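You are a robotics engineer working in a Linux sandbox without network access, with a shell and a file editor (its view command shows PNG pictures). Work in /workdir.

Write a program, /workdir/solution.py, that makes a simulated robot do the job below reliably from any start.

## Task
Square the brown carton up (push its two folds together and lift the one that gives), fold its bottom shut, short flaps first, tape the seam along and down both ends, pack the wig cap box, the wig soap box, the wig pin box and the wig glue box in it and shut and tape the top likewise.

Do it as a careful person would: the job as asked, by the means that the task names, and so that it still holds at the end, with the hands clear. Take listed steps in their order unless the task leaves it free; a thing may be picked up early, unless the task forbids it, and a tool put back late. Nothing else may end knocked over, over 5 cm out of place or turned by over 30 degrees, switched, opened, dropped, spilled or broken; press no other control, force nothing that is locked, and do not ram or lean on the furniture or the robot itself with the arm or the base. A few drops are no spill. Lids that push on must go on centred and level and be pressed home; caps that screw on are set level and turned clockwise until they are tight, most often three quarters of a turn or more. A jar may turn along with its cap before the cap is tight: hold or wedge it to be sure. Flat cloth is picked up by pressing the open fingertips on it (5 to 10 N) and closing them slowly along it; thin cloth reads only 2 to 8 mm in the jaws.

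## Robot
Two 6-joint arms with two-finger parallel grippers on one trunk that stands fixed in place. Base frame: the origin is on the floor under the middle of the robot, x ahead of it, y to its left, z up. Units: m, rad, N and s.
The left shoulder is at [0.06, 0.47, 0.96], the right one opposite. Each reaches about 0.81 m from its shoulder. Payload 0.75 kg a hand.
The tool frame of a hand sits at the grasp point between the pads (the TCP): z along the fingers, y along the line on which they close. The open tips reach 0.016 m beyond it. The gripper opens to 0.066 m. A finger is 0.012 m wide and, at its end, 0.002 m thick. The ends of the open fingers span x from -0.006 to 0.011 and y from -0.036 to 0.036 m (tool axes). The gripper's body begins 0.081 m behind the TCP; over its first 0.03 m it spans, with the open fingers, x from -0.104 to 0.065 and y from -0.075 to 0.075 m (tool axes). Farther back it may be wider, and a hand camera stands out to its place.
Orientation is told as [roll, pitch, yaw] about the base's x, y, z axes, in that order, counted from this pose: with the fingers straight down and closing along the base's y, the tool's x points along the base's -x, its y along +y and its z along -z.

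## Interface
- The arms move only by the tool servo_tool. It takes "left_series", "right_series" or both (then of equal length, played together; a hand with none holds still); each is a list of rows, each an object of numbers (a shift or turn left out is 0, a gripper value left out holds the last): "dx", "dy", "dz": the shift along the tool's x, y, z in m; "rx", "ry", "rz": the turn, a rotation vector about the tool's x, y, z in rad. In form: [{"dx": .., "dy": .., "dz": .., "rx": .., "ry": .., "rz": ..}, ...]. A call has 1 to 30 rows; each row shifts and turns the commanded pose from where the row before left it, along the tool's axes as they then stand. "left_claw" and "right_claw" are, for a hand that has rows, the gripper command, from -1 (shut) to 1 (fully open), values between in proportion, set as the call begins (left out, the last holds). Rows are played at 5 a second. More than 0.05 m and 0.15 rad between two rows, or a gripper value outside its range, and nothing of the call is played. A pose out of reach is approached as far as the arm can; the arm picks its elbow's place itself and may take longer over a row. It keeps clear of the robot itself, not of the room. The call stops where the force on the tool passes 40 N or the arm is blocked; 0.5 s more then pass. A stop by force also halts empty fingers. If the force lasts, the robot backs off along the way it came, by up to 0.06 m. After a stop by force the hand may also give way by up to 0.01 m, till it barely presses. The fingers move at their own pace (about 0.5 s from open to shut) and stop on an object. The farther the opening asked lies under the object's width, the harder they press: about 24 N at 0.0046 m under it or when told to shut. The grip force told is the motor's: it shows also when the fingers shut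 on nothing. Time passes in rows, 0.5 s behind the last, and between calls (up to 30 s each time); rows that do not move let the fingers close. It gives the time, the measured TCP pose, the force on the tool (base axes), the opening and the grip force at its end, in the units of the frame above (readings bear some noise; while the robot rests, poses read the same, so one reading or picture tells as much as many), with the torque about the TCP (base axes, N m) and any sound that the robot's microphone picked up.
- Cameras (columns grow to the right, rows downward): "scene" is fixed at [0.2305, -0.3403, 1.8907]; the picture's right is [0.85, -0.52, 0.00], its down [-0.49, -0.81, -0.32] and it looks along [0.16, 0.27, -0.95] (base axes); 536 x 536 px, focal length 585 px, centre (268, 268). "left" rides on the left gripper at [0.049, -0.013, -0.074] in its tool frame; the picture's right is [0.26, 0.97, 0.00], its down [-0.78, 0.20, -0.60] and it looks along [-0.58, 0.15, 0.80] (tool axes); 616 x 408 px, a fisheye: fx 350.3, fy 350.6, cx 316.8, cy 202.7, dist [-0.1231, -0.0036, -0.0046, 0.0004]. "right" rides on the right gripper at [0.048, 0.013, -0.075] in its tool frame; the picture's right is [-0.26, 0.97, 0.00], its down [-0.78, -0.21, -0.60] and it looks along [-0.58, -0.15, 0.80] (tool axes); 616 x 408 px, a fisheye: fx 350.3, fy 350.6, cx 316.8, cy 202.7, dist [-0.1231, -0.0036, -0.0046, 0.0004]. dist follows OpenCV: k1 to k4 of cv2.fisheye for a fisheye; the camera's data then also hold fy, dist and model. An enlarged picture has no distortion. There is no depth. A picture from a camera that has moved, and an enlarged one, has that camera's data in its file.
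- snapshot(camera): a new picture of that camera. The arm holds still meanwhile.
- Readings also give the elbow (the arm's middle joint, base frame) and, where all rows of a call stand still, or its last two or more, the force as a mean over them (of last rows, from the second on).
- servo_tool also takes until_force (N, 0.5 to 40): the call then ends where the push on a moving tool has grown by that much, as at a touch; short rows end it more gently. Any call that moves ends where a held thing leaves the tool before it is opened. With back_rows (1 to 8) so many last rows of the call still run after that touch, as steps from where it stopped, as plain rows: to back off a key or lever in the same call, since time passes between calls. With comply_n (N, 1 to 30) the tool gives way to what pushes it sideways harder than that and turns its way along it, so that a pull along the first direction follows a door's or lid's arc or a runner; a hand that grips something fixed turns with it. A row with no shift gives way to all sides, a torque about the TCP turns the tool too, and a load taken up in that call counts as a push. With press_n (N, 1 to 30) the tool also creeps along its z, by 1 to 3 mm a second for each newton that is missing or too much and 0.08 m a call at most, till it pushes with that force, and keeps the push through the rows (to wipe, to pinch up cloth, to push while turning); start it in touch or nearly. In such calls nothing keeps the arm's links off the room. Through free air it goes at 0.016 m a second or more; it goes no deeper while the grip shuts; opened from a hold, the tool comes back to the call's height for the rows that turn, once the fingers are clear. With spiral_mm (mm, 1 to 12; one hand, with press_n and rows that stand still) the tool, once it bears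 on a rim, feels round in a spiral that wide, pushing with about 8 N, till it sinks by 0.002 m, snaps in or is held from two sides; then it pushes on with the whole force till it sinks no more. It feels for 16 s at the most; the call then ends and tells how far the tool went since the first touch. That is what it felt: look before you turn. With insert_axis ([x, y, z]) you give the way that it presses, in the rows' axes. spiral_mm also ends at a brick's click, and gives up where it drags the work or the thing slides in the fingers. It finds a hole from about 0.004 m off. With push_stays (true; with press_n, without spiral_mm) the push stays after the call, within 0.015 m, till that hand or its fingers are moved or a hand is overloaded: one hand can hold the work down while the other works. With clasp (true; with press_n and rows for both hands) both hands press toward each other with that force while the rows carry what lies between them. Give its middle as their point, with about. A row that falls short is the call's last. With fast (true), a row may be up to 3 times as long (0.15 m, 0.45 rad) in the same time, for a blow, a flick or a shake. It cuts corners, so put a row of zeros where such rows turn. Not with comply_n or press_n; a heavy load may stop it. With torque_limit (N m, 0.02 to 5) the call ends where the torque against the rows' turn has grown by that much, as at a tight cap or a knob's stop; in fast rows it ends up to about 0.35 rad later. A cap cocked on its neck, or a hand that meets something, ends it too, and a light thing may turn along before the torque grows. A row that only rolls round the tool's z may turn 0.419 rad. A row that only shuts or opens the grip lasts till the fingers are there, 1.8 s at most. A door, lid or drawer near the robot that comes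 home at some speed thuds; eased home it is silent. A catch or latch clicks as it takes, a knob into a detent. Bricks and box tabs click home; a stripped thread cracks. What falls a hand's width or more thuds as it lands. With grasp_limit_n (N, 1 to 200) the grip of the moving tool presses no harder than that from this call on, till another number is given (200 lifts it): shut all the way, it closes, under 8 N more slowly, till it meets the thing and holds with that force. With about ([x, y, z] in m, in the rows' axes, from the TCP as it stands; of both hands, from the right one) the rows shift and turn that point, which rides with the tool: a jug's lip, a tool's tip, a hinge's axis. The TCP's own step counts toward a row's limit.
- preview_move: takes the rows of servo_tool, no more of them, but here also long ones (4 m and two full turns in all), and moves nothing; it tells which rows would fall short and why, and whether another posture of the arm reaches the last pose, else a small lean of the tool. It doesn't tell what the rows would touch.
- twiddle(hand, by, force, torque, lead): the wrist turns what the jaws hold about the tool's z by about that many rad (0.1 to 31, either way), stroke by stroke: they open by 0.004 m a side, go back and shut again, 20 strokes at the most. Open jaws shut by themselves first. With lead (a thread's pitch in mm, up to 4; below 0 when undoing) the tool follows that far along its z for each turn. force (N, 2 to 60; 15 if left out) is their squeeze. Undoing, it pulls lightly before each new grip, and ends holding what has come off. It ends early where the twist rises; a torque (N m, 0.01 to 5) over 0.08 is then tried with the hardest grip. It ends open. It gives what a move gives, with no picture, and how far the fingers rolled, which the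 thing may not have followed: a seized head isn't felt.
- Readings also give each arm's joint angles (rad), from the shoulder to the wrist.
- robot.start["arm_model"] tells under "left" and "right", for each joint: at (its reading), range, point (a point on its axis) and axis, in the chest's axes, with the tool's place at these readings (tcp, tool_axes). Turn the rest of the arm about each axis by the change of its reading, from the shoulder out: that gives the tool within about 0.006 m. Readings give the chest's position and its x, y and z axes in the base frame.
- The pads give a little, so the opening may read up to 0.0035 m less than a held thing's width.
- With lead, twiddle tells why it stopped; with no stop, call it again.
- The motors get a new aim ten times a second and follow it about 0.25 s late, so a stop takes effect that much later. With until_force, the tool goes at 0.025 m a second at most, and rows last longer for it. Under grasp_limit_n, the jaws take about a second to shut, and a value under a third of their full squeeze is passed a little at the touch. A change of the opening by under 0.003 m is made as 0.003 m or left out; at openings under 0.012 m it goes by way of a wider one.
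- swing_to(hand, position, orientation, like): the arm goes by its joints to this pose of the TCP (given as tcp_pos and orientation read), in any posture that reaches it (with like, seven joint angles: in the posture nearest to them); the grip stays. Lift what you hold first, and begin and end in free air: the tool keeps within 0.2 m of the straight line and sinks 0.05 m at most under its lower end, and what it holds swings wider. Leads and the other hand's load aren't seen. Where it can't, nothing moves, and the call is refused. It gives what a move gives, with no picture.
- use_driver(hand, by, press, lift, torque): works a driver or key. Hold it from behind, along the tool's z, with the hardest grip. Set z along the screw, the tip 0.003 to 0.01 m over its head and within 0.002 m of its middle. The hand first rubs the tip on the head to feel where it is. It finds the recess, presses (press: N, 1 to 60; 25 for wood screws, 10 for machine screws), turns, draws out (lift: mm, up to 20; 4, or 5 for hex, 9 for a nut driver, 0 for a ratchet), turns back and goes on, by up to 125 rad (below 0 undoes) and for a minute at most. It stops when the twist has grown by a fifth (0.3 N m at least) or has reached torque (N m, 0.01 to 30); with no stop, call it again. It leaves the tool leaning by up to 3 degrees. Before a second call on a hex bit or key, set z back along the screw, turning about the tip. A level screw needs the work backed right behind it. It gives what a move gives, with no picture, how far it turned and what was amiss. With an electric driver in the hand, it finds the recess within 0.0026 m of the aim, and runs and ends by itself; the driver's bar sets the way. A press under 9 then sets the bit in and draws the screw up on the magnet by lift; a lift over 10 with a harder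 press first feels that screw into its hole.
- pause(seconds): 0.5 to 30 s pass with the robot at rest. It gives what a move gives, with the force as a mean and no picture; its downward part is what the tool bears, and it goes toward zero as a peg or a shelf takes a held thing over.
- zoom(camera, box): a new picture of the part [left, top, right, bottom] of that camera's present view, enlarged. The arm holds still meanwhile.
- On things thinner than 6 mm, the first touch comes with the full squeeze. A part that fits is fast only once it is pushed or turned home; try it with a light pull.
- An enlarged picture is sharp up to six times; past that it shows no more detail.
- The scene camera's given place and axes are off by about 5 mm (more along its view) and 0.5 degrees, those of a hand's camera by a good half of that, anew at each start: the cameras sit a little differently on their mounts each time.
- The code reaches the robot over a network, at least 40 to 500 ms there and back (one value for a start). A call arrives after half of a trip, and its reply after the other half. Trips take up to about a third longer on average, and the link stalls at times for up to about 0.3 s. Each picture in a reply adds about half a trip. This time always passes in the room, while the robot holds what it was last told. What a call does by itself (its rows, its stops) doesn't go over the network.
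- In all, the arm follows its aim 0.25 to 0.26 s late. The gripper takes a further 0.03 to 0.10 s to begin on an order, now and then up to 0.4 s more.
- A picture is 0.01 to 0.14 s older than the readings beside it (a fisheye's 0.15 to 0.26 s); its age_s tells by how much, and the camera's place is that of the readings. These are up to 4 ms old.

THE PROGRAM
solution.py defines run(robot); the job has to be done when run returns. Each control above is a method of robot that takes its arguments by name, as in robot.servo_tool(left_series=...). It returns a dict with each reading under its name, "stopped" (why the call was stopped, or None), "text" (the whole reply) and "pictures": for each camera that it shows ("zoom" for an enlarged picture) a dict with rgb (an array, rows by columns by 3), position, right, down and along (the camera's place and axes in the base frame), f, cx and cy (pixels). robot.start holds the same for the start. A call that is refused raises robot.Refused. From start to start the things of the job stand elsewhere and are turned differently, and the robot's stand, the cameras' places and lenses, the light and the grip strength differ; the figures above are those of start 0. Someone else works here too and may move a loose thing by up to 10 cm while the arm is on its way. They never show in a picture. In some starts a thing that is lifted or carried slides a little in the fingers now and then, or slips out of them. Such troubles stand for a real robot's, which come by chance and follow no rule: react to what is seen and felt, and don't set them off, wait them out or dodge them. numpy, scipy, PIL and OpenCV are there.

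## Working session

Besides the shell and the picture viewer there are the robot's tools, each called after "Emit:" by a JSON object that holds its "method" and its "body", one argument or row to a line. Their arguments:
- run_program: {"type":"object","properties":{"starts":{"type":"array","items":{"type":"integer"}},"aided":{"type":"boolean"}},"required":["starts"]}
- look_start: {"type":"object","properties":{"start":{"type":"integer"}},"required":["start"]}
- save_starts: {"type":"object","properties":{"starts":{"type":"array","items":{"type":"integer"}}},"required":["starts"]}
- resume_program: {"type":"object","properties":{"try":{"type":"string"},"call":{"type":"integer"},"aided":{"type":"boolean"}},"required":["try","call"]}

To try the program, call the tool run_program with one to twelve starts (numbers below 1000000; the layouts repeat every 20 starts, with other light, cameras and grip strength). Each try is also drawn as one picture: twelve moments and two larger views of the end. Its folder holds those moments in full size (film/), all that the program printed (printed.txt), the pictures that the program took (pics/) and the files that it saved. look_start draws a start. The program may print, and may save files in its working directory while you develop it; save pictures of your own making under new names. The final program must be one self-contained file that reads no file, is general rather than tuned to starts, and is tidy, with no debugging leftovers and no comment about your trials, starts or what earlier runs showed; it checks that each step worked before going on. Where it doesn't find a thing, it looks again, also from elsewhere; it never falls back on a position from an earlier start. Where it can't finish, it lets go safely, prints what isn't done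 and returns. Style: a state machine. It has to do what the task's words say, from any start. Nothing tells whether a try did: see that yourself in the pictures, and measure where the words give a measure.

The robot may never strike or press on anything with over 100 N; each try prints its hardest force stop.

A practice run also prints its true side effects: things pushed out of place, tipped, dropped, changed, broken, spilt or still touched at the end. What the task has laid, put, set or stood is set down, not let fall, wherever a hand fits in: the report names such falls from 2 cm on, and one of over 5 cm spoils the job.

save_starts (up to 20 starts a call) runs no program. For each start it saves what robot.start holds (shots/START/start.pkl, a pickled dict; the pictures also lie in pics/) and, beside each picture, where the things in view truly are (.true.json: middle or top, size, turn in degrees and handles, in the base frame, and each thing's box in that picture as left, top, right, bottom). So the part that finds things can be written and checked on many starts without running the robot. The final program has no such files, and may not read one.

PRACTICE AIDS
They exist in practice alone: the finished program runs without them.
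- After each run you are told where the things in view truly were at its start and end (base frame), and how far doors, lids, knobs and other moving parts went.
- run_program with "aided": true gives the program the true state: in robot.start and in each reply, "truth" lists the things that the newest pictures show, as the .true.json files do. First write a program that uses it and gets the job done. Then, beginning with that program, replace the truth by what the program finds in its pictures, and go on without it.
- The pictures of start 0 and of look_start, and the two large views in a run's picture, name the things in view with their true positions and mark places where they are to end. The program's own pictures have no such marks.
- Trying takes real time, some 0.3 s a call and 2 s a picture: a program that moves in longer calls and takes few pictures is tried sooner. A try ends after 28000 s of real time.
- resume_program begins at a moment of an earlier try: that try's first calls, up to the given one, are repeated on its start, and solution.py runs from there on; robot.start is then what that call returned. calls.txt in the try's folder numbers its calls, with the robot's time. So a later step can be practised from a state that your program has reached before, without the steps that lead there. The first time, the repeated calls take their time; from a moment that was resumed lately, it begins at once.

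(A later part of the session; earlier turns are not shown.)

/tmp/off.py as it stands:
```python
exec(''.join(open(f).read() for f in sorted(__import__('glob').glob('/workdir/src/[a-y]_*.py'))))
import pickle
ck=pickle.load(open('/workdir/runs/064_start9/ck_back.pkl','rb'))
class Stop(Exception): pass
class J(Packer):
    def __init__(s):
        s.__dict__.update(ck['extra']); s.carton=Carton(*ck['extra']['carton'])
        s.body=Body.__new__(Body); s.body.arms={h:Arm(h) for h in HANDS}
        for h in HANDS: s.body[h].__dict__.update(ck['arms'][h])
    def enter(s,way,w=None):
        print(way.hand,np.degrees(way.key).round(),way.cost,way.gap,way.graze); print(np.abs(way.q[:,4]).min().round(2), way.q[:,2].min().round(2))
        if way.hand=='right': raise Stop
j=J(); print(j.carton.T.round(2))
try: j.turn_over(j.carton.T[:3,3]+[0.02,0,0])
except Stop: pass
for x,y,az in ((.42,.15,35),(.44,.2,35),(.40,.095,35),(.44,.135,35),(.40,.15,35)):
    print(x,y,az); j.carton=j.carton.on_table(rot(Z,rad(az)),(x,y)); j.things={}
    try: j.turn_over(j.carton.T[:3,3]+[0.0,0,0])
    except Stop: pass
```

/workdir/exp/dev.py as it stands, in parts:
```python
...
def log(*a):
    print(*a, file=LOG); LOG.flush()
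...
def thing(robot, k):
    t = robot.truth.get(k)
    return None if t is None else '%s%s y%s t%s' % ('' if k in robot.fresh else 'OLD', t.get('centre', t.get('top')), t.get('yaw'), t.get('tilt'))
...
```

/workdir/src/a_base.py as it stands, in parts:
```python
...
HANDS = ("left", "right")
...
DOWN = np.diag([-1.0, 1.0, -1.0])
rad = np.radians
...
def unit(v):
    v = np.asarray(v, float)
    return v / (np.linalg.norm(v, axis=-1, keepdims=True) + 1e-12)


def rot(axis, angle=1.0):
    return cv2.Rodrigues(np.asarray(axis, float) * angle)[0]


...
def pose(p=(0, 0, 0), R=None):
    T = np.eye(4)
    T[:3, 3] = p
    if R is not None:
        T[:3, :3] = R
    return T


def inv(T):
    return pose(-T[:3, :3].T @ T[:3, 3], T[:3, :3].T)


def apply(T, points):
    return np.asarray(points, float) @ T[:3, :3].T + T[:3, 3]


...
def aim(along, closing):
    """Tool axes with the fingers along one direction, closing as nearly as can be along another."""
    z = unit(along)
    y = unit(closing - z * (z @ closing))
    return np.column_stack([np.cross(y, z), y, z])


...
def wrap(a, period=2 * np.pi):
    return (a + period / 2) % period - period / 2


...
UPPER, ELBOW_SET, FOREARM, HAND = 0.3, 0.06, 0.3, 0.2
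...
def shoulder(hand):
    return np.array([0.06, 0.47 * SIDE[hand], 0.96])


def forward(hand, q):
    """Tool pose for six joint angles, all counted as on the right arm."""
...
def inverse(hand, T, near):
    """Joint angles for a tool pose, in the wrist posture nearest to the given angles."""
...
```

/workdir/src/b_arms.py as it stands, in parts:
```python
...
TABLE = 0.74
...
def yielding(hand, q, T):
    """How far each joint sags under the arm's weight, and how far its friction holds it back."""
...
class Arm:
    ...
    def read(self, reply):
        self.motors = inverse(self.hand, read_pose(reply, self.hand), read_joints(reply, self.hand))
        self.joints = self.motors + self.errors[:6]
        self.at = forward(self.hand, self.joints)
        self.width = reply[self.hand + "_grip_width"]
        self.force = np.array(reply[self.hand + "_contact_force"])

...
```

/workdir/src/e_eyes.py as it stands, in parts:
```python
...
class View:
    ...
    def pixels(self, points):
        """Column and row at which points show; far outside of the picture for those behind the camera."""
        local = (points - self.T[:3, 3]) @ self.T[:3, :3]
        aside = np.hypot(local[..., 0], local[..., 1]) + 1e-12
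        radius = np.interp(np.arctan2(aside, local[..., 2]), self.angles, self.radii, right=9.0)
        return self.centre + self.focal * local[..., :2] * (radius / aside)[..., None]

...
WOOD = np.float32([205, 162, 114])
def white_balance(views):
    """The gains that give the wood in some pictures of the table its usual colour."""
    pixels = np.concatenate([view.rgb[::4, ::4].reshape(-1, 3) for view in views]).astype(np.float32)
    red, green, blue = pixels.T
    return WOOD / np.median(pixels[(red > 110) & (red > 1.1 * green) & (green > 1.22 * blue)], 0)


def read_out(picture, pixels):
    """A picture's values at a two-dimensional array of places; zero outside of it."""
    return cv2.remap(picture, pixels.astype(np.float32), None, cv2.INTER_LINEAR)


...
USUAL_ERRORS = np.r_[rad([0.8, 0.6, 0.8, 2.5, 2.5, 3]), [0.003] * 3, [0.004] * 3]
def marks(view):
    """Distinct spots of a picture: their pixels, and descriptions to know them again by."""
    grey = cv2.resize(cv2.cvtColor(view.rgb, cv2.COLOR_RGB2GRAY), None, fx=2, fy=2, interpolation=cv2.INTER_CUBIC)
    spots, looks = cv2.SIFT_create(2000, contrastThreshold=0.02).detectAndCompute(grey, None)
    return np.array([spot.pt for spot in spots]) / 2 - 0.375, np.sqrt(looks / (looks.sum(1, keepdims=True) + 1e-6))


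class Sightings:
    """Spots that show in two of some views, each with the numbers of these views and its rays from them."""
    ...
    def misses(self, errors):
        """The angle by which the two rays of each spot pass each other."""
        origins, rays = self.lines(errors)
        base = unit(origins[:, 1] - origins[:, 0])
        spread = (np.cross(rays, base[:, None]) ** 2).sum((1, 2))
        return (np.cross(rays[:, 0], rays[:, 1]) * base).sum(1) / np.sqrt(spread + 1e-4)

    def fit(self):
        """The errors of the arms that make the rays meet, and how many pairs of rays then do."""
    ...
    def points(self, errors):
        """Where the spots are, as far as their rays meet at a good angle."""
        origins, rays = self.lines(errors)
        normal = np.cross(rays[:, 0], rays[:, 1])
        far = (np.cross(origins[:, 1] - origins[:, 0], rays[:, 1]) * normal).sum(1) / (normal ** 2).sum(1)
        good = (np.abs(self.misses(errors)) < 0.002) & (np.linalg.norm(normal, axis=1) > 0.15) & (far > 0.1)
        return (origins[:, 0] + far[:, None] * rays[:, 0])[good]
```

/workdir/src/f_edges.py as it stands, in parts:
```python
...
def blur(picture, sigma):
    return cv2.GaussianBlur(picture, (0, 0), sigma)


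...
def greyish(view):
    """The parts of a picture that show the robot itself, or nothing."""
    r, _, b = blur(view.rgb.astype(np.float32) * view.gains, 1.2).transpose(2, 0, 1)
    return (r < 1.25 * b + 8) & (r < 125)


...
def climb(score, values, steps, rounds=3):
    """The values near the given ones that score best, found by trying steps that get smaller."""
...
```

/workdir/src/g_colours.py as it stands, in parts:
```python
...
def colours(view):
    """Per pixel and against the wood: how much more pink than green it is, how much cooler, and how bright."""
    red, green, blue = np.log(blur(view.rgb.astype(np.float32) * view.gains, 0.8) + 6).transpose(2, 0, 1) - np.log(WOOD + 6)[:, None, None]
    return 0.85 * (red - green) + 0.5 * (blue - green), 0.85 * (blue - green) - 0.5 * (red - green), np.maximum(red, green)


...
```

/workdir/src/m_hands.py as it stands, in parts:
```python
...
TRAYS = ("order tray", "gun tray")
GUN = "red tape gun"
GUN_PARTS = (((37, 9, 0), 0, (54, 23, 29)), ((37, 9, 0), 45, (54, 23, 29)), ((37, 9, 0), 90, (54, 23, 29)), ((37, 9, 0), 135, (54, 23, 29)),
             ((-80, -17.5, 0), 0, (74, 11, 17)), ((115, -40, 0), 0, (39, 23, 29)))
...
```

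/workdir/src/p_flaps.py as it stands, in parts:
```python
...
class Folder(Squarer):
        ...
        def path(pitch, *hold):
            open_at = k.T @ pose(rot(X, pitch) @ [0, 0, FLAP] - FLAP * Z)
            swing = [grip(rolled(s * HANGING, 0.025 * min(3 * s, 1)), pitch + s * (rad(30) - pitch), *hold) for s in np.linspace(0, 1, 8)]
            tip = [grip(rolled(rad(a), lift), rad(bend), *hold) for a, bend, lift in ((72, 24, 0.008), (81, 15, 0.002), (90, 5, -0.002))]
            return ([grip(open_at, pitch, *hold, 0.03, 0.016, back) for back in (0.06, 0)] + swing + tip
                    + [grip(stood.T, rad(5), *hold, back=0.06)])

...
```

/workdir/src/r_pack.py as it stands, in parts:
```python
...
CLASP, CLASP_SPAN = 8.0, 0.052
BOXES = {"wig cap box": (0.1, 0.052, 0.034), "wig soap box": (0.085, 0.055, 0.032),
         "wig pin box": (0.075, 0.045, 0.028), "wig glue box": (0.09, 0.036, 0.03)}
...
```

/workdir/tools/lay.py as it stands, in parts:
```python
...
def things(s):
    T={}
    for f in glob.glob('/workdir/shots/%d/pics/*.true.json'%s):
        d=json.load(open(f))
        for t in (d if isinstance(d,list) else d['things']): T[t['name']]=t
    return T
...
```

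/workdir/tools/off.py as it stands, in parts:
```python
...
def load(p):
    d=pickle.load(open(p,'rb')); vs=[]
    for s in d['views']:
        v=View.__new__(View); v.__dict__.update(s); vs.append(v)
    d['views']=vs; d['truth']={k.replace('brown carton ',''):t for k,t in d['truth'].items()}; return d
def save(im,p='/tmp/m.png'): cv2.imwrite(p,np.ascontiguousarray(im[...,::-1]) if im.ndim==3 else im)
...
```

View /tmp/m.png

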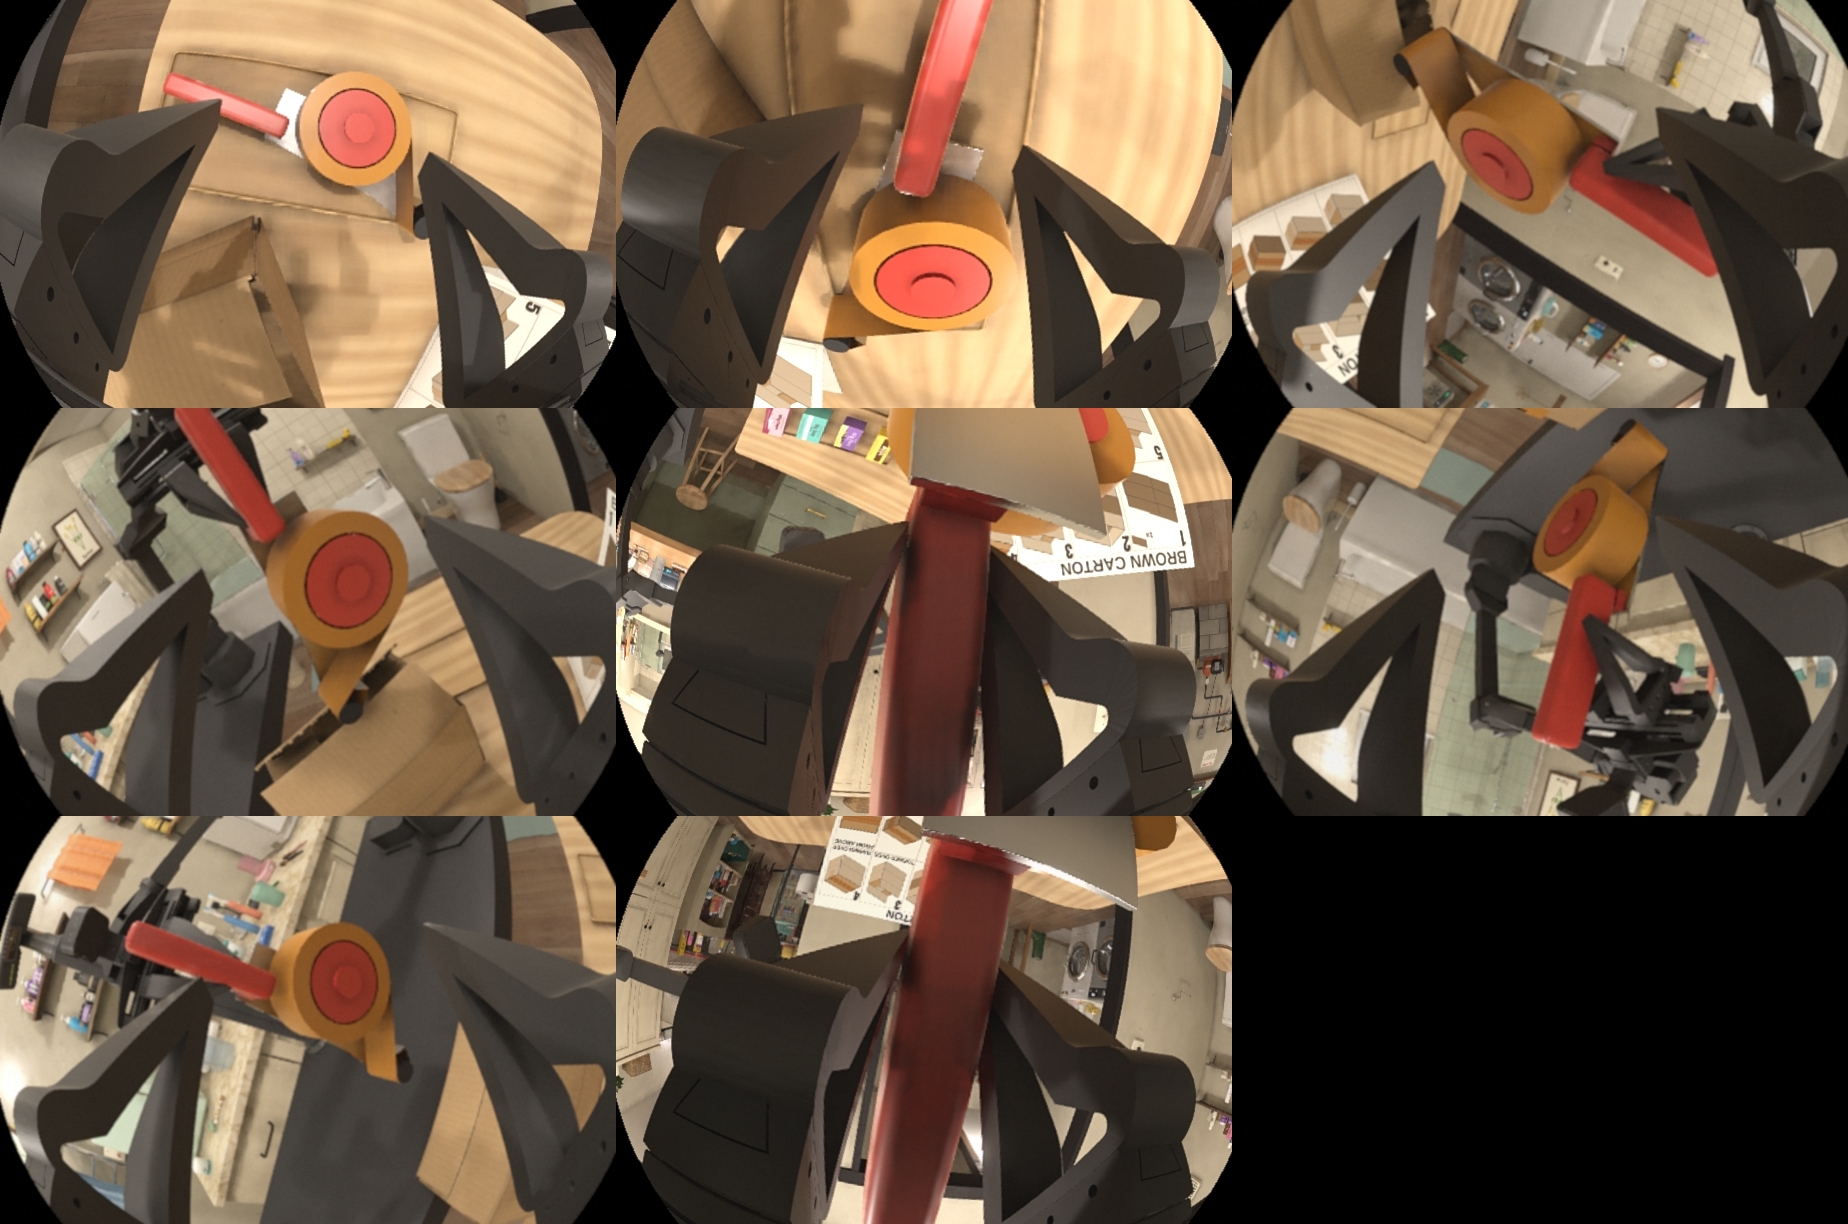

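```bash
cd /workdir; cat >> tools/off.py <<'E'
def cal(s):
    f=(glob.glob('/workdir/keep/d*/%d_v_cal.pkl'%s)+glob.glob('/workdir/keep/cal_%d.pkl'%s))[0]; d=load(f)
    G={h:white_balance([v for v in d['views'] if v.hand==h]) for h in HANDS}
    for v in d['views']: v.gains=G[v.hand]
    return d
def tpose(t): return pose(t['centre'],rot(Z,rad(t['yaw'])))
def tdiff(a,b,period=360): return '%s %.1f'%(((a[:3,3]-b[:3,3])*1000).round(1),np.degrees(wrap(np.arctan2(a[1,0],a[0,0])-np.arctan2(b[1,0],b[0,0]),rad(period))))
E
python3 - <<'E'
exec(open('/workdir/tools/off.py').read())
ims=[]
for s in (0,2,5,14,9,3):
    d=cal(s); row=[]
    for name in BOXES:
        t=d['truth'].get(name)
        T=tpose(t); best=None
        for v in d['views']:
            px=v.pixels(T[:3,3]); 
            if not(40<px[0]<570 and 40<px[1]<370) or greyish(v)[int(px[1])-25:int(px[1])+25,int(px[0])-25:int(px[0])+25].mean()>0.1: continue
            dist=np.linalg.norm(v.T[:3,3]-T[:3,3])
            if best is None or dist<best[0]: best=dist,v,px
        if best is None: row+= [np.zeros((140,280,3),np.uint8)]; continue
        _,v,px=best; n,tt,l=colours(v)
        crop=lambda im: cv2.getRectSubPix(im,(140,140),tuple(map(float,px)))
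        row.append(np.hstack([crop(v.rgb),crop(np.clip(np.dstack([128+n*250,128+0*n,128+tt*150]),0,255).astype(np.uint8))]))
    ims.append(np.hstack(row))
save(cv2.resize(np.vstack(ims),None,fx=1.4,fy=1.4))
E
```

```text
(no output)
```

View /tmp/m.png

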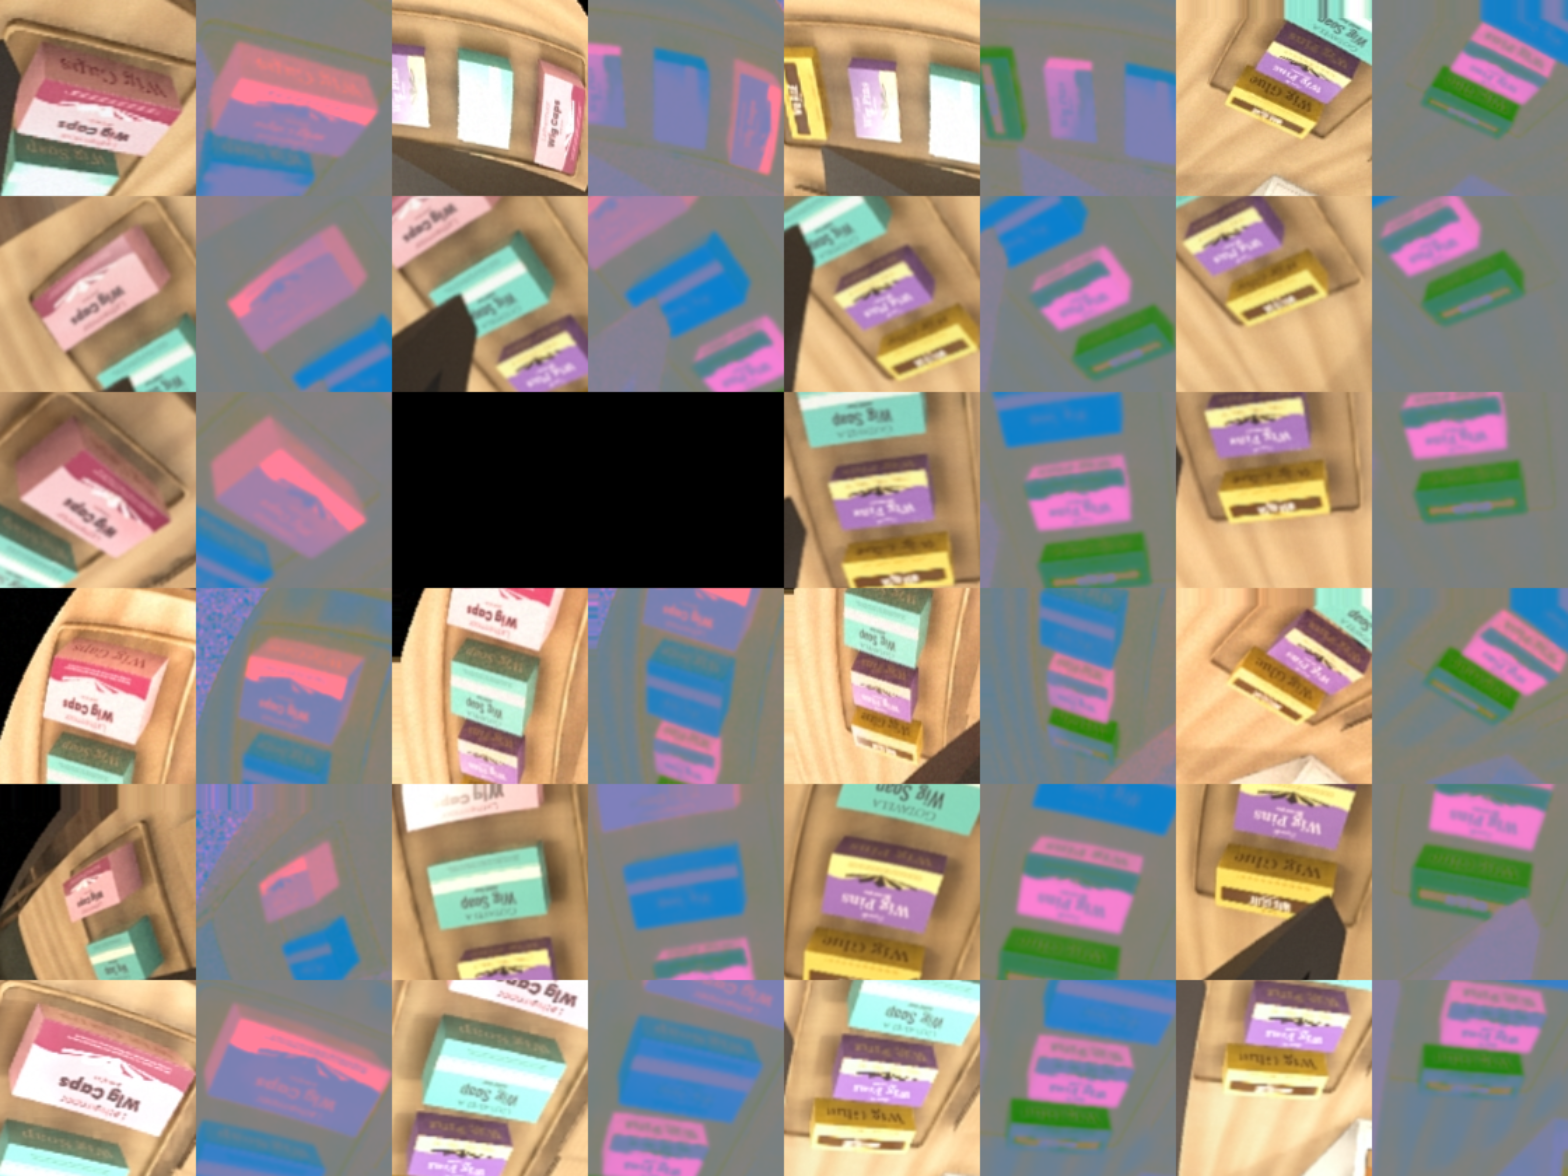

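```bash
cd /workdir; python3 - <<'E'
p='/workdir/src/e_eyes.py'; s=open(p).read()
s=s.replace("pixels[(red > 110) & (red > 1.1 * green) & (green > 1.22 * blue)]","pixels[(red > 110) & (red < 240) & (red > 1.1 * green) & (green > 1.22 * blue)]")
open(p,'w').write(s)
p='/workdir/src/r_pack.py'; s=open(p).read()
i=s.index('BOXES = {'); j=s.index('SLOTS =')
s=s[:i]+s[j:]
open(p,'w').write(s)
p='/workdir/src/m_hands.py'; s=open(p).read()
s=s.replace('GUN = "red tape gun"\n','')
open(p,'w').write(s)
E
cat > src/g_colours.py <<'E'


# ---------------------------------------------------------------- finding things by their colours

GUN = "red tape gun"
BOXES = {"wig cap box": (0.1, 0.052, 0.034), "wig soap box": (0.085, 0.055, 0.032),
         "wig pin box": (0.075, 0.045, 0.028), "wig glue box": (0.09, 0.036, 0.03)}
TRAY_FLOOR = TABLE + 0.004
SIGNS = np.array([(i, j, k) for i in (-1, 1) for j in (-1, 1) for k in (-1, 1)])
GUN_HALF = np.array([0.1535, 0.0625, 0.029])
HANDLE = np.concatenate([SIGNS * half for half in ((60, 7, 13), (57, 10, 13), (57, 7, 16))]) / 1000 + [-0.0935, -0.0175, 0]
HUB = np.array([(37 + 37 * np.cos(a), 9 + 37 * np.sin(a), 27) for a in np.arange(20) * np.pi / 10]) / 1000


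def over(value, softness=0.05):
    return np.clip(value / softness + 0.5, 0, 1)


class Colours:
    """How far each pixel of a view shows wood or card, the robot, tape, or the colour that marks one of the things."""

    def __init__(self, view):
        self.view = view
        raw = blur(view.rgb.astype(np.float32), 0.7)
        red, green, blue = (np.log(raw * view.gains + 6) - np.log(WOOD + 6)).transpose(2, 0, 1)
        red = np.where(raw[..., 0] > 245, np.maximum(red, green), red)
        r, b = red - green, blue - green
        lit = over(raw.max(2) - 30, 15)
        self.marks = {name: lit * mark for name, mark in zip([GUN, *BOXES], (
            over(r - 0.25) * over(b + 0.15) * over(0.75 * r - b),
            over(r - 0.08) * over(b - 0.18) * over(b - 0.75 * r) * over(r + 0.28 - b),
            over(-0.38 - r) * over(b - 0.05) * over(raw.max(2) - 70, 20),
            over(r + 0.15) * over(b - 0.55) * over(b - r - 0.33),
            over(-0.4 - b) * over(-0.03 - 0.13 * b - r)))}
        self.orange = lit * over(-0.2 - b) * (1 - self.marks["wig glue box"])
        self.plain = lit * over(0.12 - np.abs(r)) * over(0.17 - np.abs(b))
        self.dark = np.maximum(1 - lit, greyish(view) * (1 - sum(self.marks.values()).clip(0, 1)))

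    def weights(self, name):
        """How much each pixel speaks for lying within the outline of a thing."""
        own = self.marks[name]
        if name == GUN:
            return (own - 0.6 * (1 - own) * (1 - self.dark) * (1 - self.orange)).astype(np.float32)
        others = (sum(self.marks.values()) - own).clip(0, 1)
        return (0.4 * own + (1 - self.dark) * (0.6 - 1.4 * self.plain - 0.8 * others)).astype(np.float32)


class Cover:
    """Sums of a view's weights within outlines."""

    def __init__(self, view, weights):
        self.view = view
        self.sums = np.pad(np.cumsum(np.dstack([weights, np.ones_like(weights)]), 1), ((0, 0), (1, 0), (0, 0)))

    def within(self, points):
        """The sum within the outline of a convex solid, and the number of its pixels."""
        rays = unit(points - self.view.T[:3, 3])
        local = rays @ aim(rays.mean(0), self.view.T[:3, 1])
        if (rays @ self.view.T[:3, 2]).min() < 0.35 or local[:, 2].min() < 0.1:
            return np.zeros(2)
        hull = rays[cv2.convexHull((local[:, :2] / local[:, 2:]).astype(np.float32), returnPoints=False)[:, 0]]
        hull = np.r_[hull, hull[:1]]
        along = np.r_[0, np.cumsum(np.linalg.norm(np.diff(hull, axis=0), axis=1))]
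        steps = np.linspace(0, along[-1], 241)
        ring = self.view.pixels(self.view.T[:3, 3] + np.column_stack([np.interp(steps, along, side) for side in hull.T]))
        ring = np.clip(ring + [0.5, 0], 0, np.array(self.sums.shape[1::-1]) - 1)
        total = np.diff(ring[:, 1]) @ read_out(self.sums, (ring[None, 1:] + ring[None, :-1]) / 2)[0]
        return total * np.sign(total[1])


def solids(name, T, half, eye):
    """The convex parts of a thing that show its colour to an eye."""
    if name != GUN:
        return [apply(T, SIGNS * half)]
    return [apply(T, part) for part in [HANDLE] + [HUB] * bool((eye - apply(T, HUB[0])) @ T[:3, 2] > 0)]


def covered(covers, name, T, half):
    """The weights within a thing's outlines in some views, and the number of these pixels."""
    return sum(cover.within(part) for cover in covers for part in solids(name, T, half, cover.view.T[:3, 3]))


def plan_places(z, step):
    x, y = np.meshgrid(np.arange(0.12, 0.9, step), np.arange(-0.7, 0.8, step), indexing="ij")
    return np.stack([x, y, np.full(x.shape, z)], -1)


def spot_thing(colours, name, half, foot, step=0.004):
    """Where a thing that rests at some height roughly is, going by a plan of its colour."""
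    places = plan_places(foot + 2 * half[2], step)
    votes = seen = 0
    for picture in colours:
        view = picture.view
        weight = ((view.T[2, 3] - TABLE) / ((places - view.T[:3, 3]) ** 2).sum(-1)) ** 2
        mark, shown = read_out(np.dstack([picture.marks[name], 1 - picture.dark]).astype(np.float32), view.pixels(places)).transpose(2, 0, 1)
        votes, seen = votes + weight * mark, seen + weight * shown
    plan, found = (votes / (seen + 1)).astype(np.float32), []
    for heading in rad(np.arange(0, 360 if name == GUN else 180, 10)):
        shape = np.zeros((81, 81), np.float32)
        for part in solids(name, pose(R=rot(Z, heading)), half, Z):
            cv2.fillConvexPoly(shape, cv2.convexHull(np.round(part[:, 1::-1] / step + 40).astype(np.int32)), 1)
        match = cv2.filter2D(plan, -1, shape / shape.sum())
        found.append((match.max(), pose(places.reshape(-1, 3)[match.argmax()] - half[2] * Z, rot(Z, heading))))
    return max(found, key=lambda top: top[0])[1]


def fit_thing(colours, name, half, guess):
    """The pose near a guess, at its height, in which a thing fits some views best, and how well it does."""
    covers = [Cover(picture.view, picture.weights(name)) for picture in colours]

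    def made(values):
        return pose(guess[:3, 3] + [values[0], values[1], 0], rot(Z, values[2]) @ guess[:3, :3])

    steps = np.array([0.008, 0.008, rad(10)])
    fits = [climb(lambda values: covered(covers, name, made(values), half)[0], (0, 0, turn), steps, 5) for turn in rad([0] if name == GUN else [0, 60, -60])]
    T = made(max(fits, key=lambda fit: fit[1])[0])
    weight, pixels = covered(covers, name, T, half)
    return T, weight / (pixels + 300)
E
cat > /tmp/g1.py <<'E'
exec(open('/workdir/tools/off.py').read())
ims=[]
for s in (0,2,5,14,9,3):
    d=cal(s); t0=time.time(); C=[Colours(v) for v in d['views']]; print('start',s,round(time.time()-t0,1))
    for name in [GUN,*BOXES]:
        half=GUN_HALF if name==GUN else np.array(BOXES[name])/2; t0=time.time()
        g=spot_thing(C,name,half,TRAY_FLOOR); t1=time.time(); T,q=fit_thing(C,name,half,g)
        tr=tpose(d['truth'][name]) if name in d['truth'] else pose(); per=360 if name==GUN else 180
        print('  %-13s spot %-26s fit %-26s q %.2f  %.1f %.1f s'%(name,tdiff(g,tr,per),tdiff(T,tr,per),q,t1-t0,time.time()-t1))
E
python3 /tmp/g1.py
```

```text
start 0 0.6
  red tape gun  spot [-1.  1.  0.] 7.0          fit [-0.5  3.   0. ] 1.4       q 0.75  0.3 0.4 s
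  wig cap box   spot [-7. -4.  0.] -11.0        fit [5. 3. 0.] 0.2             q 0.51  0.2 0.5 s
  wig soap box  spot [1. 0. 0.] 8.0             fit [6. 3. 0.] 1.1             q 0.56  0.2 0.5 s
  wig pin box   spot [13.  6.  0.] 26.0         fit [37. 13.  0.] 60.4         q 0.22  0.2 0.5 s
  wig glue box  spot [-13.  14.   0.] -15.0     fit [4.5 5.5 0. ] 0.6          q 0.31  0.2 0.6 s
start 2 0.6
  red tape gun  spot [-13.   4.   0.] 1.0       fit [-10.5   6.    0. ] 1.0    q 0.71  0.3 0.3 s
  wig cap box   spot [-26.   0.   0.] -12.0     fit [-5.   1.5  0. ] 0.5       q 0.43  0.2 0.5 s
  wig soap box  spot [-10.  11.   0.] 6.0       fit [-4.5  3.5  0. ] 1.0       q 0.49  0.2 0.6 s
  wig pin box   spot [-1. 11.  0.] 25.0         fit [-4.  4.  0.] 1.3          q 0.36  0.2 0.8 s
  wig glue box  spot [-23.   5.   0.] -17.0     fit [-6.  4.  0.] -0.1         q 0.37  0.2 0.6 s
start 5 0.5
  red tape gun  spot [-2.  7.  0.] 1.0          fit [1.5 2.  0. ] 0.4          q 0.63  0.3 0.3 s
  wig cap box   spot [-6.  2.  0.] 5.0          fit [2.5 1.  0. ] 0.6          q 0.54  0.2 0.5 s
  wig soap box  spot [ 0. -3.  0.] 3.0          fit [4.  0.5 0. ] -0.1         q 0.62  0.2 0.5 s
  wig pin box   spot [10.  1.  0.] -18.0        fit [3.5 1.5 0. ] 1.4          q 0.32  0.2 0.8 s
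  wig glue box  spot [-6.  0.  0.] 0.0          fit [3. 1. 0.] -0.6            q 0.39  0.2 0.6 s
start 14 0.5
  red tape gun  spot [-6.  2.  0.] 9.0          fit [-2.  3.  0.] 0.9          q 0.64  0.2 0.5 s
  wig cap box   spot [-10.   1.   0.] -1.0      fit [ 0.  -0.5  0. ] 0.2       q 0.45  0.2 0.5 s
  wig soap box  spot [-4.  4.  0.] -3.0         fit [1.5 0.5 0. ] 0.1          q 0.51  0.2 0.6 s
  wig pin box   spot [6. 4. 0.] 16.0            fit [8.5 2.  0. ] 17.9         q 0.11  0.2 0.5 s
  wig glue box  spot [-22.  16.   0.] -16.0     fit [-35.  16.   0.] -66.0     q -0.06  0.2 0.5 s
start 9 0.5
  red tape gun  spot [-1. -2.  0.] -6.0         fit [ 2. -1.  0.] -0.4         q 0.49  0.2 0.4 s
  wig cap box   spot [ 2. 30.  0.] 7.0          fit [ 1. -1.  0.] -0.5         q 0.25  0.2 0.5 s
  wig soap box  spot [ 0. -3.  0.] 5.0          fit [ 2.5 -0.5  0. ] -0.6      q 0.62  0.2 0.5 s
  wig pin box   spot [ 6. -4.  0.] -16.0        fit [30.  -1.5  0. ] 1.5       q 0.27  0.2 0.5 s
  wig glue box  spot [-1. -2.  0.] 2.0          fit [ 1.5 -0.5  0. ] -0.5      q 0.45  0.2 0.6 s
start 3 0.5
  red tape gun  spot [-10.  -5.   0.] 2.0       fit [-5.5 -1.   0. ] 0.8       q 0.35  0.2 0.4 s
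  wig cap box   spot [-18. -12.   0.] 2.0       fit [-5.5  0.   0. ] 0.1       q 0.37  0.2 0.5 s
  wig soap box  spot [-8. -1.  0.] 0.0          fit [-5.5 -1.5  0. ] 0.0       q 0.48  0.2 0.5 s
  wig pin box   spot [-2.  3.  0.] 19.0         fit [-5.5 -1.   0. ] 0.9       q 0.39  0.2 0.6 s
  wig glue box  spot [-38. -10.   0.] -3.0      fit [-56.  -7.   0.] 64.5      q 0.15  0.2 0.5 s
```

```bash
cd /workdir; cat > /tmp/c1.py <<'E'
exec(open('/workdir/tools/off.py').read())
import os
def sight(s):
    f='/tmp/sight_%d.pkl'%s; d=cal(s); S=Sightings.__new__(Sightings)
    if os.path.exists(f): S.pairs,S.rays=pickle.load(open(f,'rb')); S.views=d['views']
    else: S=Sightings(d['views']); pickle.dump((S.pairs,S.rays),open(f,'wb'))
    return d,S
named=lambda v: dict(zip(HANDS, v.reshape(2,-1)*USUAL_ERRORS))
if __name__=='__main__':
  for s in (0,2,5,14,9,3):
    d,S=sight(s); e,n=S.fit(); m=S.misses(e); ok=np.abs(m)<0.002
    v=np.r_[e['left']/USUAL_ERRORS,e['right']/USUAL_ERRORS]
    J=np.array([(S.misses(named(v+1e-3*u))-m)[ok]/1e-3 for u in np.eye(24)]).T; sig=m[ok].std()
    C=np.linalg.inv(J.T@J/sig**2+np.eye(24))
    out=[]
    for h,p in (('left',[.42,.3,.75]),('right',[.42,-.15,.75])):
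        q=inverse(h,pose(p,DOWN),np.array([0,0,1.5,0,1.5,0])); f=lambda v: forward(h,q+named(v)[h][:6])[:3,3]
        G=np.array([(f(v+1e-3*u)-f(v))/1e-3 for u in np.eye(24)]).T; out.append((np.sqrt(np.diag(G@C@G.T))*1000).round(1))
    P=S.points(e); tb=P[(np.abs(P[:,2]-0.745)<0.02)]
    print(s,n,len(m),'sig %.2f mrad'%(sig*1000),'tip sd',out,'cross',(ok&(np.array([S.views[a].hand!=S.views[b].hand for a,b in S.pairs]))).sum(),'table pts',len(tb),np.percentile(tb[:,2],[10,30,50,70]).round(4))
    for h in HANDS: print('     ',(e[h]*np.r_[[57.3]*6,[1000]*3,[57.3]*3]).round(2))
E
python3 /tmp/c1.py
```

```text
0 4413 9089 sig 0.90 mrad tip sd [array([0. , 0.1, 0.1]), array([0. , 0.1, 0.1])] cross 2126 table pts 166 [0.737 0.742 0.75  0.753]
      [ 1.59  0.27 -0.47 -2.92  1.5  -0.31 -4.26  1.19 -1.71  0.48  0.13 -0.  ]
      [ 1.21  0.    0.22 -2.61 -1.92  1.19 -0.74  0.23  3.79 -0.07  0.47  0.01]
2 4097 8886 sig 0.93 mrad tip sd [array([0. , 0.1, 0.1]), array([0.1, 0.1, 0.1])] cross 1720 table pts 196 [0.737 0.741 0.748 0.757]
      [-0.88  0.03  0.59  3.52  2.52 -0.92 -1.39 -1.12 -3.57  0.31 -0.06 -0.01]
      [ 0.89  0.13  0.06 -1.38  0.9   0.59 -2.97  0.75  1.73 -0.11  0.08  0.  ]
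5 4545 8629 sig 0.88 mrad tip sd [array([0. , 0.1, 0.1]), array([0. , 0.1, 0.1])] cross 1686 table pts 181 [0.738 0.743 0.746 0.753]
      [-1.01  0.08 -0.1   3.22 -0.28 -0.29 -3.09 -0.31  0.86  0.17 -0.02 -0.  ]
      [ 1.15  0.15 -0.21 -2.37 -0.64 -3.84  1.47  0.64 -1.52 -0.21  0.19 -0.02]
14 4167 8694 sig 0.88 mrad tip sd [array([0. , 0.1, 0.1]), array([0. , 0.1, 0.1])] cross 1727 table pts 133 [0.738 0.741 0.748 0.752]
      [-0.89  0.21 -0.04  3.24  0.07 -1.56  0.06 -1.64 -1.28  0.08  0.01 -0.01]
      [ 0.8   0.43 -0.25 -1.73  0.01 -0.78  2.68  1.47 -3.1  -0.   -0.02 -0.  ]
9 4293 8890 sig 0.88 mrad tip sd [array([0. , 0.1, 0.1]), array([0. , 0.1, 0.1])] cross 1905 table pts 130 [0.737 0.742 0.748 0.753]
      [ 0.78 -0.09  0.02 -2.48 -0.24 -3.   -0.89 -0.05 -1.14 -0.   -0.06 -0.02]
      [ 0.78  0.63 -0.7  -2.2   0.15 -2.34 -2.79  3.26  4.3  -0.1  -0.26 -0.01]
3 2879 7639 sig 0.86 mrad tip sd [array([0. , 0.1, 0.1]), array([0.1, 0.1, 0.1])] cross 846 table pts 145 [0.737 0.743 0.749 0.752]
      [-0.12 -0.05  0.39  0.13  0.75 -1.74 -4.87  2.43  4.73  0.06  0.32 -0.01]
      [ 0.06  0.14  0.17 -0.37  1.44 -2.78 -1.92  0.62  1.67  0.1  -0.04 -0.02]
```

```bash
cd /workdir; cat > /tmp/c2.py <<'E'
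exec(open('/tmp/c1.py').read().split("if __name__")[0])
EXT={'base':(np.r_[[.003]*3,[.005]*2]),'links':np.array([.003]*4),'lens':np.array([.01,.01,.01,.02]),'sag':np.array([1.]*4),'gain':np.array([.01]*6),'tilt':np.array([.005]*4)}
def fk(hand,q,p):
    up,es,fo,ha=np.array([UPPER,ELBOW_SET,FOREARM,HAND])+p.get('links',np.zeros(4))
    tl=p.get('tilt',np.zeros(4))
    b=p.get('base',np.zeros(5)); base=rot([b[3],b[4],0])@rot(Z,q[0])@rot(X,tl[0]); fore=base@rot(Y,q[1])@rot(X,tl[1])@rot(Y,q[2])@rot(X,tl[2])
    R=fore@rot(Z,q[3])@rot(Y,q[4])@rot(X,tl[3])@rot(Z,q[5])
    return pose(shoulder(hand)+b[:3]+base@rot(Y,q[1])@[es,0,up]+fo*fore[:,2]+ha*R[:,2],R)
def model(S,ext):
    sizes=np.concatenate([USUAL_ERRORS]+[EXT[k] for k in ext]); SAG=[yielding(v.hand,v.motors,forward(v.hand,v.motors))[0] for v in S.views]
    hand=np.array([v.hand=='right' for v in S.views])[S.pairs]
    def split(v):
        out={}
        for h,u in zip(HANDS,v.reshape(2,-1)*sizes):
            p={'e':u[:12]}; i=12
            for k in ext: p[k]=u[i:i+len(EXT[k])]; i+=len(EXT[k])
            out[h]=p
        return out
    def cams(P):
        c=[]
        for v,sg in zip(S.views,SAG):
            p=P[v.hand]; e=p['e']; q=v.motors+e[:6]+np.r_[0,p.get('sag',np.zeros(4)),0]*sg+p.get('gain',0)*(v.motors-[0,0,1.8,0,1,0])
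            c.append(fk(v.hand,q,p)@pose(e[6:9],rot(e[9:]))@v.mount)
        return np.array(c)
    def miss(v):
        P=split(v); c=cams(P)[S.pairs]; r=S.rays
        if 'lens' in ext:
            L=np.array([P[h]['lens'] for h in HANDS])[hand*1]; th=np.arccos(r[...,2]); xy=unit(r[...,:2])*th[...,None]
            xy=xy*(1+L[...,:1]+L[...,3:]*th[...,None]**2)+L[...,1:3]; th=np.linalg.norm(xy,axis=-1,keepdims=True); r=np.concatenate([xy/th*np.sin(th),np.cos(th)],-1)
        o,rays=c[...,:3,3],np.einsum("npij,npj->npi",c[...,:3,:3],r); base=unit(o[:,1]-o[:,0]); spread=(np.cross(rays,base[:,None])**2).sum((1,2))
        return (np.cross(rays[:,0],rays[:,1])*base).sum(1)/np.sqrt(spread+1e-4)
    return sizes,split,cams,miss
def run(S,e0,ext):
    sizes,split,cams,miss=model(S,ext); v=np.concatenate([np.r_[e0[h]/USUAL_ERRORS,np.zeros(len(sizes)-12)] for h in HANDS])
    def cost(v,sc):
        m=miss(v)/sc; return np.r_[0.5*np.sign(m)*np.sqrt(np.log1p(m**2)),v]
    for sc in (0.003,0.001): r=least_squares(cost,v,args=(sc,),max_nfev=12); v=r.x
    return r.cost,split(v),cams(split(v)),miss(v)
if __name__=='__main__':
  for s in map(int,sys.argv[1:]):
    d,S=sight(s); e,n=S.fit(); print('start',s)
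    for ext in ([],['base'],['links'],['lens'],['sag'],['gain'],['tilt']):
        c,P,cm,m=run(S,e,ext); print('  %-8s cost %.0f in2 %d in.5 %d'%(ext,c,(abs(m)<.002).sum(),(abs(m)<.0005).sum()),[ (P[h][k]*(1 if k=='sag' else 1000)).round(1) for k in ext for h in HANDS])
E
(python3 /tmp/c2.py 2 0 > /tmp/a.txt &  python3 /tmp/c2.py 3 9 > /tmp/b.txt; wait; cat /tmp/a.txt /tmp/b.txt)
```

```text
start 2
  []       cost 5164 in2 4097 in.5 1592 []
  ['base'] cost 5159 in2 4110 in.5 1601 [array([ 0. ,  0.1, -0.1,  2.2, -0.7]), array([-0. , -0.1,  0.1, -1.8,  0.7])]
  ['links'] cost 5161 in2 4095 in.5 1575 [array([-0. , -0.5, -1. , -2. ]), array([-1.7, -0.3, -1.9,  0.8])]
  ['lens'] cost 5153 in2 4129 in.5 1623 [array([-0.9, -5.6, -1.9, -0.8]), array([ 1.6,  4.8, -5.7,  1.7])]
  ['sag']  cost 5126 in2 4216 in.5 1726 [array([ 0.2,  0.4,  0. , -0.2]), array([ 0.2,  1.6,  0.4, -1.2])]
  ['gain'] cost 5136 in2 4194 in.5 1676 [array([ 1. ,  0.3, -3. , -2.1, -3.5,  0.5]), array([-2.8, -0.7, -5.1, -1.8, -6.7, -2.2])]
  ['tilt'] cost 5116 in2 4255 in.5 1726 [array([ 0.8, -1.8, -0.3,  1.2]), array([ 1.7,  2.3,  7. , -4.1])]
start 0
  []       cost 5362 in2 4412 in.5 1819 []
  ['base'] cost 5352 in2 4438 in.5 1887 [array([ 2. ,  2.6,  0.6, -0.8,  1.6]), array([-2. , -2.6, -0.6, -0.8, -1.6])]
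  ['links'] cost 5353 in2 4421 in.5 1880 [array([-1.1,  0.9, -1.8, -1.2]), array([-1. , -0.5, -2.1,  1.7])]
  ['lens'] cost 5348 in2 4447 in.5 1853 [array([-5.2, -4.3, -2.5,  0.6]), array([-6.3, -5.3, -3.2,  2.8])]
  ['sag']  cost 5338 in2 4450 in.5 1948 [array([ 0.1,  0.1, -0.4, -0.8]), array([ 0.1, -0.5, -0.5, -0.6])]
  ['gain'] cost 5341 in2 4440 in.5 1933 [array([1.7, 4.1, 0.8, 0.5, 1.8, 0.8]), array([-1.7,  2.4,  0.9,  1.9,  1.3, -0.2])]
  ['tilt'] cost 5353 in2 4426 in.5 1870 [array([-2.7,  1.3,  0.1,  1. ]), array([-1.7,  0.5, -0.2, -1.4])]
start 3
  []       cost 5698 in2 2879 in.5 1264 []
  ['base'] cost 5695 in2 2883 in.5 1296 [array([-0. ,  1.6, -0.3,  0.1,  0.8]), array([ 0. , -1.6,  0.3,  0.6, -0.8])]
  ['links'] cost 5693 in2 2885 in.5 1272 [array([-0.5, -0.6, -0.2,  2.3]), array([-0.8, -0.1, -1.9,  0.7])]
  ['lens'] cost 5691 in2 2892 in.5 1307 [array([-2.5, -0.3, -3.1, -0. ]), array([-1.1, -1.9, -3.6,  1.1])]
  ['sag']  cost 5690 in2 2897 in.5 1296 [array([ 0. ,  0.1,  0. , -0.3]), array([ 0. ,  0.6, -0.3, -0.6])]
  ['gain'] cost 5688 in2 2911 in.5 1283 [array([ 0.9,  1.6,  0.8, -0.4,  1.6,  0.7]), array([-1.1, -0.8, -1.5,  1.3,  0.9, -0.8])]
  ['tilt'] cost 5695 in2 2894 in.5 1315 [array([-0.5,  0.7,  1.2,  0.4]), array([ 1.5, -0.9, -0. , -1.3])]
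start 9
  []       cost 5271 in2 4293 in.5 1820 []
  ['base'] cost 5269 in2 4296 in.5 1800 [array([ 1.1,  0.5,  0.5, -0.6,  1.1]), array([-1.1, -0.5, -0.5, -0.6, -1.1])]
  ['links'] cost 5268 in2 4296 in.5 1796 [array([ 0.4, -0. , -0.7, -0.6]), array([-0.9,  1.8, -0.7,  2. ])]
  ['lens'] cost 5259 in2 4313 in.5 1899 [array([-3.8, -2.4, -2.4,  1.4]), array([ 1.2,  0.1, -3. ,  0.7])]
  ['sag']  cost 5259 in2 4322 in.5 1883 [array([ 0. , -0.3, -0.1, -0.6]), array([ 0. ,  0.3, -0.3, -0.4])]
  ['gain'] cost 5254 in2 4328 in.5 1918 [array([ 0.9,  3. ,  1.6, -0.5,  2.7,  0.2]), array([-2.5, -1. , -1. ,  1.4, -1.1, -1.4])]
  ['tilt'] cost 5267 in2 4292 in.5 1853 [array([-0.5,  1. ,  0.4, -0.9]), array([-0.4,  0.3,  0.4, -0.8])]
```

```bash
cd /workdir; cat > /tmp/g2.py <<'E'
exec(open('/workdir/tools/off.py').read())
for s in (0,2,5,3):
    d=cal(s); V=d['views']+[v for f in glob.glob('keep/d090/%d_v_0*.pkl'%s) for v in load(f)['views']]; C=[Colours(v) for v in V]; print('start',s)
    for name in [GUN,'wig soap box']:
        half=GUN_HALF if name==GUN else np.array(BOXES[name])/2; tr=tpose(d['truth'][name]); out=[]
        for i,c in enumerate(C):
            T,q=fit_thing([c],name,half,tr) if covered([Cover(c.view,c.weights(name))],name,tr,half)[0]>500 else (tr,0)
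            if q>0.45: out.append('%d%s %s'%(i,c.view.hand[0],((T-tr)[:2,3]*1000).round().astype(int)))
        print('  ',name,' '.join(out))
E
python3 /tmp/g2.py; python3 - <<'E'
import pickle
for s in (0,2,3,5,9):
    r=pickle.load(open('/workdir/shots/%d/start.pkl'%s,'rb')); print(s,r['chest position'],r['chest axes'],[ (h,r['arm_model'][h][0] if isinstance(r['arm_model'][h],list) else list(r['arm_model'][h].items())[0][1][0]) for h in ('left',)])
E
```

```text
start 0
   red tape gun 2l [ 0 -2] 3l [1 1] 4l [0 2] 5l [-2  3] 8l [1 1] 9l [-1  2] 12r [2 2] 14r [2 6] 15r [2 5] 18l [0 1] 19r [2 1] 21r [1 2]
   wig soap box 6l [7 5] 7l [7 6] 10r [7 4] 11r [-17  -9] 12r [5 2] 13r [6 3] 16r [6 4] 17r [6 3] 18l [8 4] 20l [8 5]
start 2
   red tape gun 2l [-12   6] 3l [-11   8] 5l [-12   6] 6l [-9  4] 8l [-14   4] 9l [-11   5] 11r [-6 -3] 12r [-6  0] 14r [-10   7] 15r [-12  -4] 16r [2 0] 19r [-6 -3] 21r [-7 -1]
   wig soap box 0l [-5  4] 1r [-4  5] 6l [-6 -4] 7l [-3 -4] 12r [-10   5] 13r [-4  1] 16r [-3  4] 18l [-7 -4] 20l [-9 -5]
start 5
   red tape gun 3l [2 2] 4l [1 2] 9l [0 1] 11r [13  2] 12r [ 3 -3] 14r [1 4] 15r [3 4] 19r [-1  3] 20l [10  2] 21r [0 2]
   wig soap box 0l [4 1] 1r [ 4 -1] 6l [ 3 -4] 7l [ 3 -3] 10r [3 2] 11r [4 2] 13r [5 1] 16r [4 1] 17r [5 2] 18l [ 2 -4] 20l [ 5 -5]
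start 3
   red tape gun 3l [-5 -2] 9l [-7  1] 15r [-1 -8]
   wig soap box 0l [-4 -2] 1r [-6 -1] 5l [-5 -5] 6l [-5 -3] 7l [-5 -3] 8l [11  5] 11r [-5 -3] 13r [-22  20] 14r [-52 -20] 15r [-6 -2] 16r [-6 -2]
0 [0.0001, 0.0001, 0.9599] [[1.0, 0.0, 0.0], [0.0, 1.0, 0.0], [0.0, 0.0, 1.0]] [('left', 0.91543)]
2 [-0.0, 0.0001, 0.9602] [[1.0, -0.0004, 0.0], [0.0004, 1.0, 0.0], [0.0, 0.0, 1.0]] [('left', 0.95347)]
3 [-0.0, -0.0, 0.9599] [[1.0, -0.0004, 0.0], [0.0004, 1.0, 0.0], [0.0, 0.0, 1.0]] [('left', 0.57282)]
5 [0.0, -0.0001, 0.9599] [[1.0, -0.0004, 0.0], [0.0004, 1.0, 0.0], [0.0, 0.0, 1.0]] [('left', 0.87406)]
9 [-0.0, -0.0002, 0.96] [[1.0, 0.0, 0.0], [0.0, 1.0, 0.0], [0.0, 0.0, 1.0]] [('left', 0.88663)]
```

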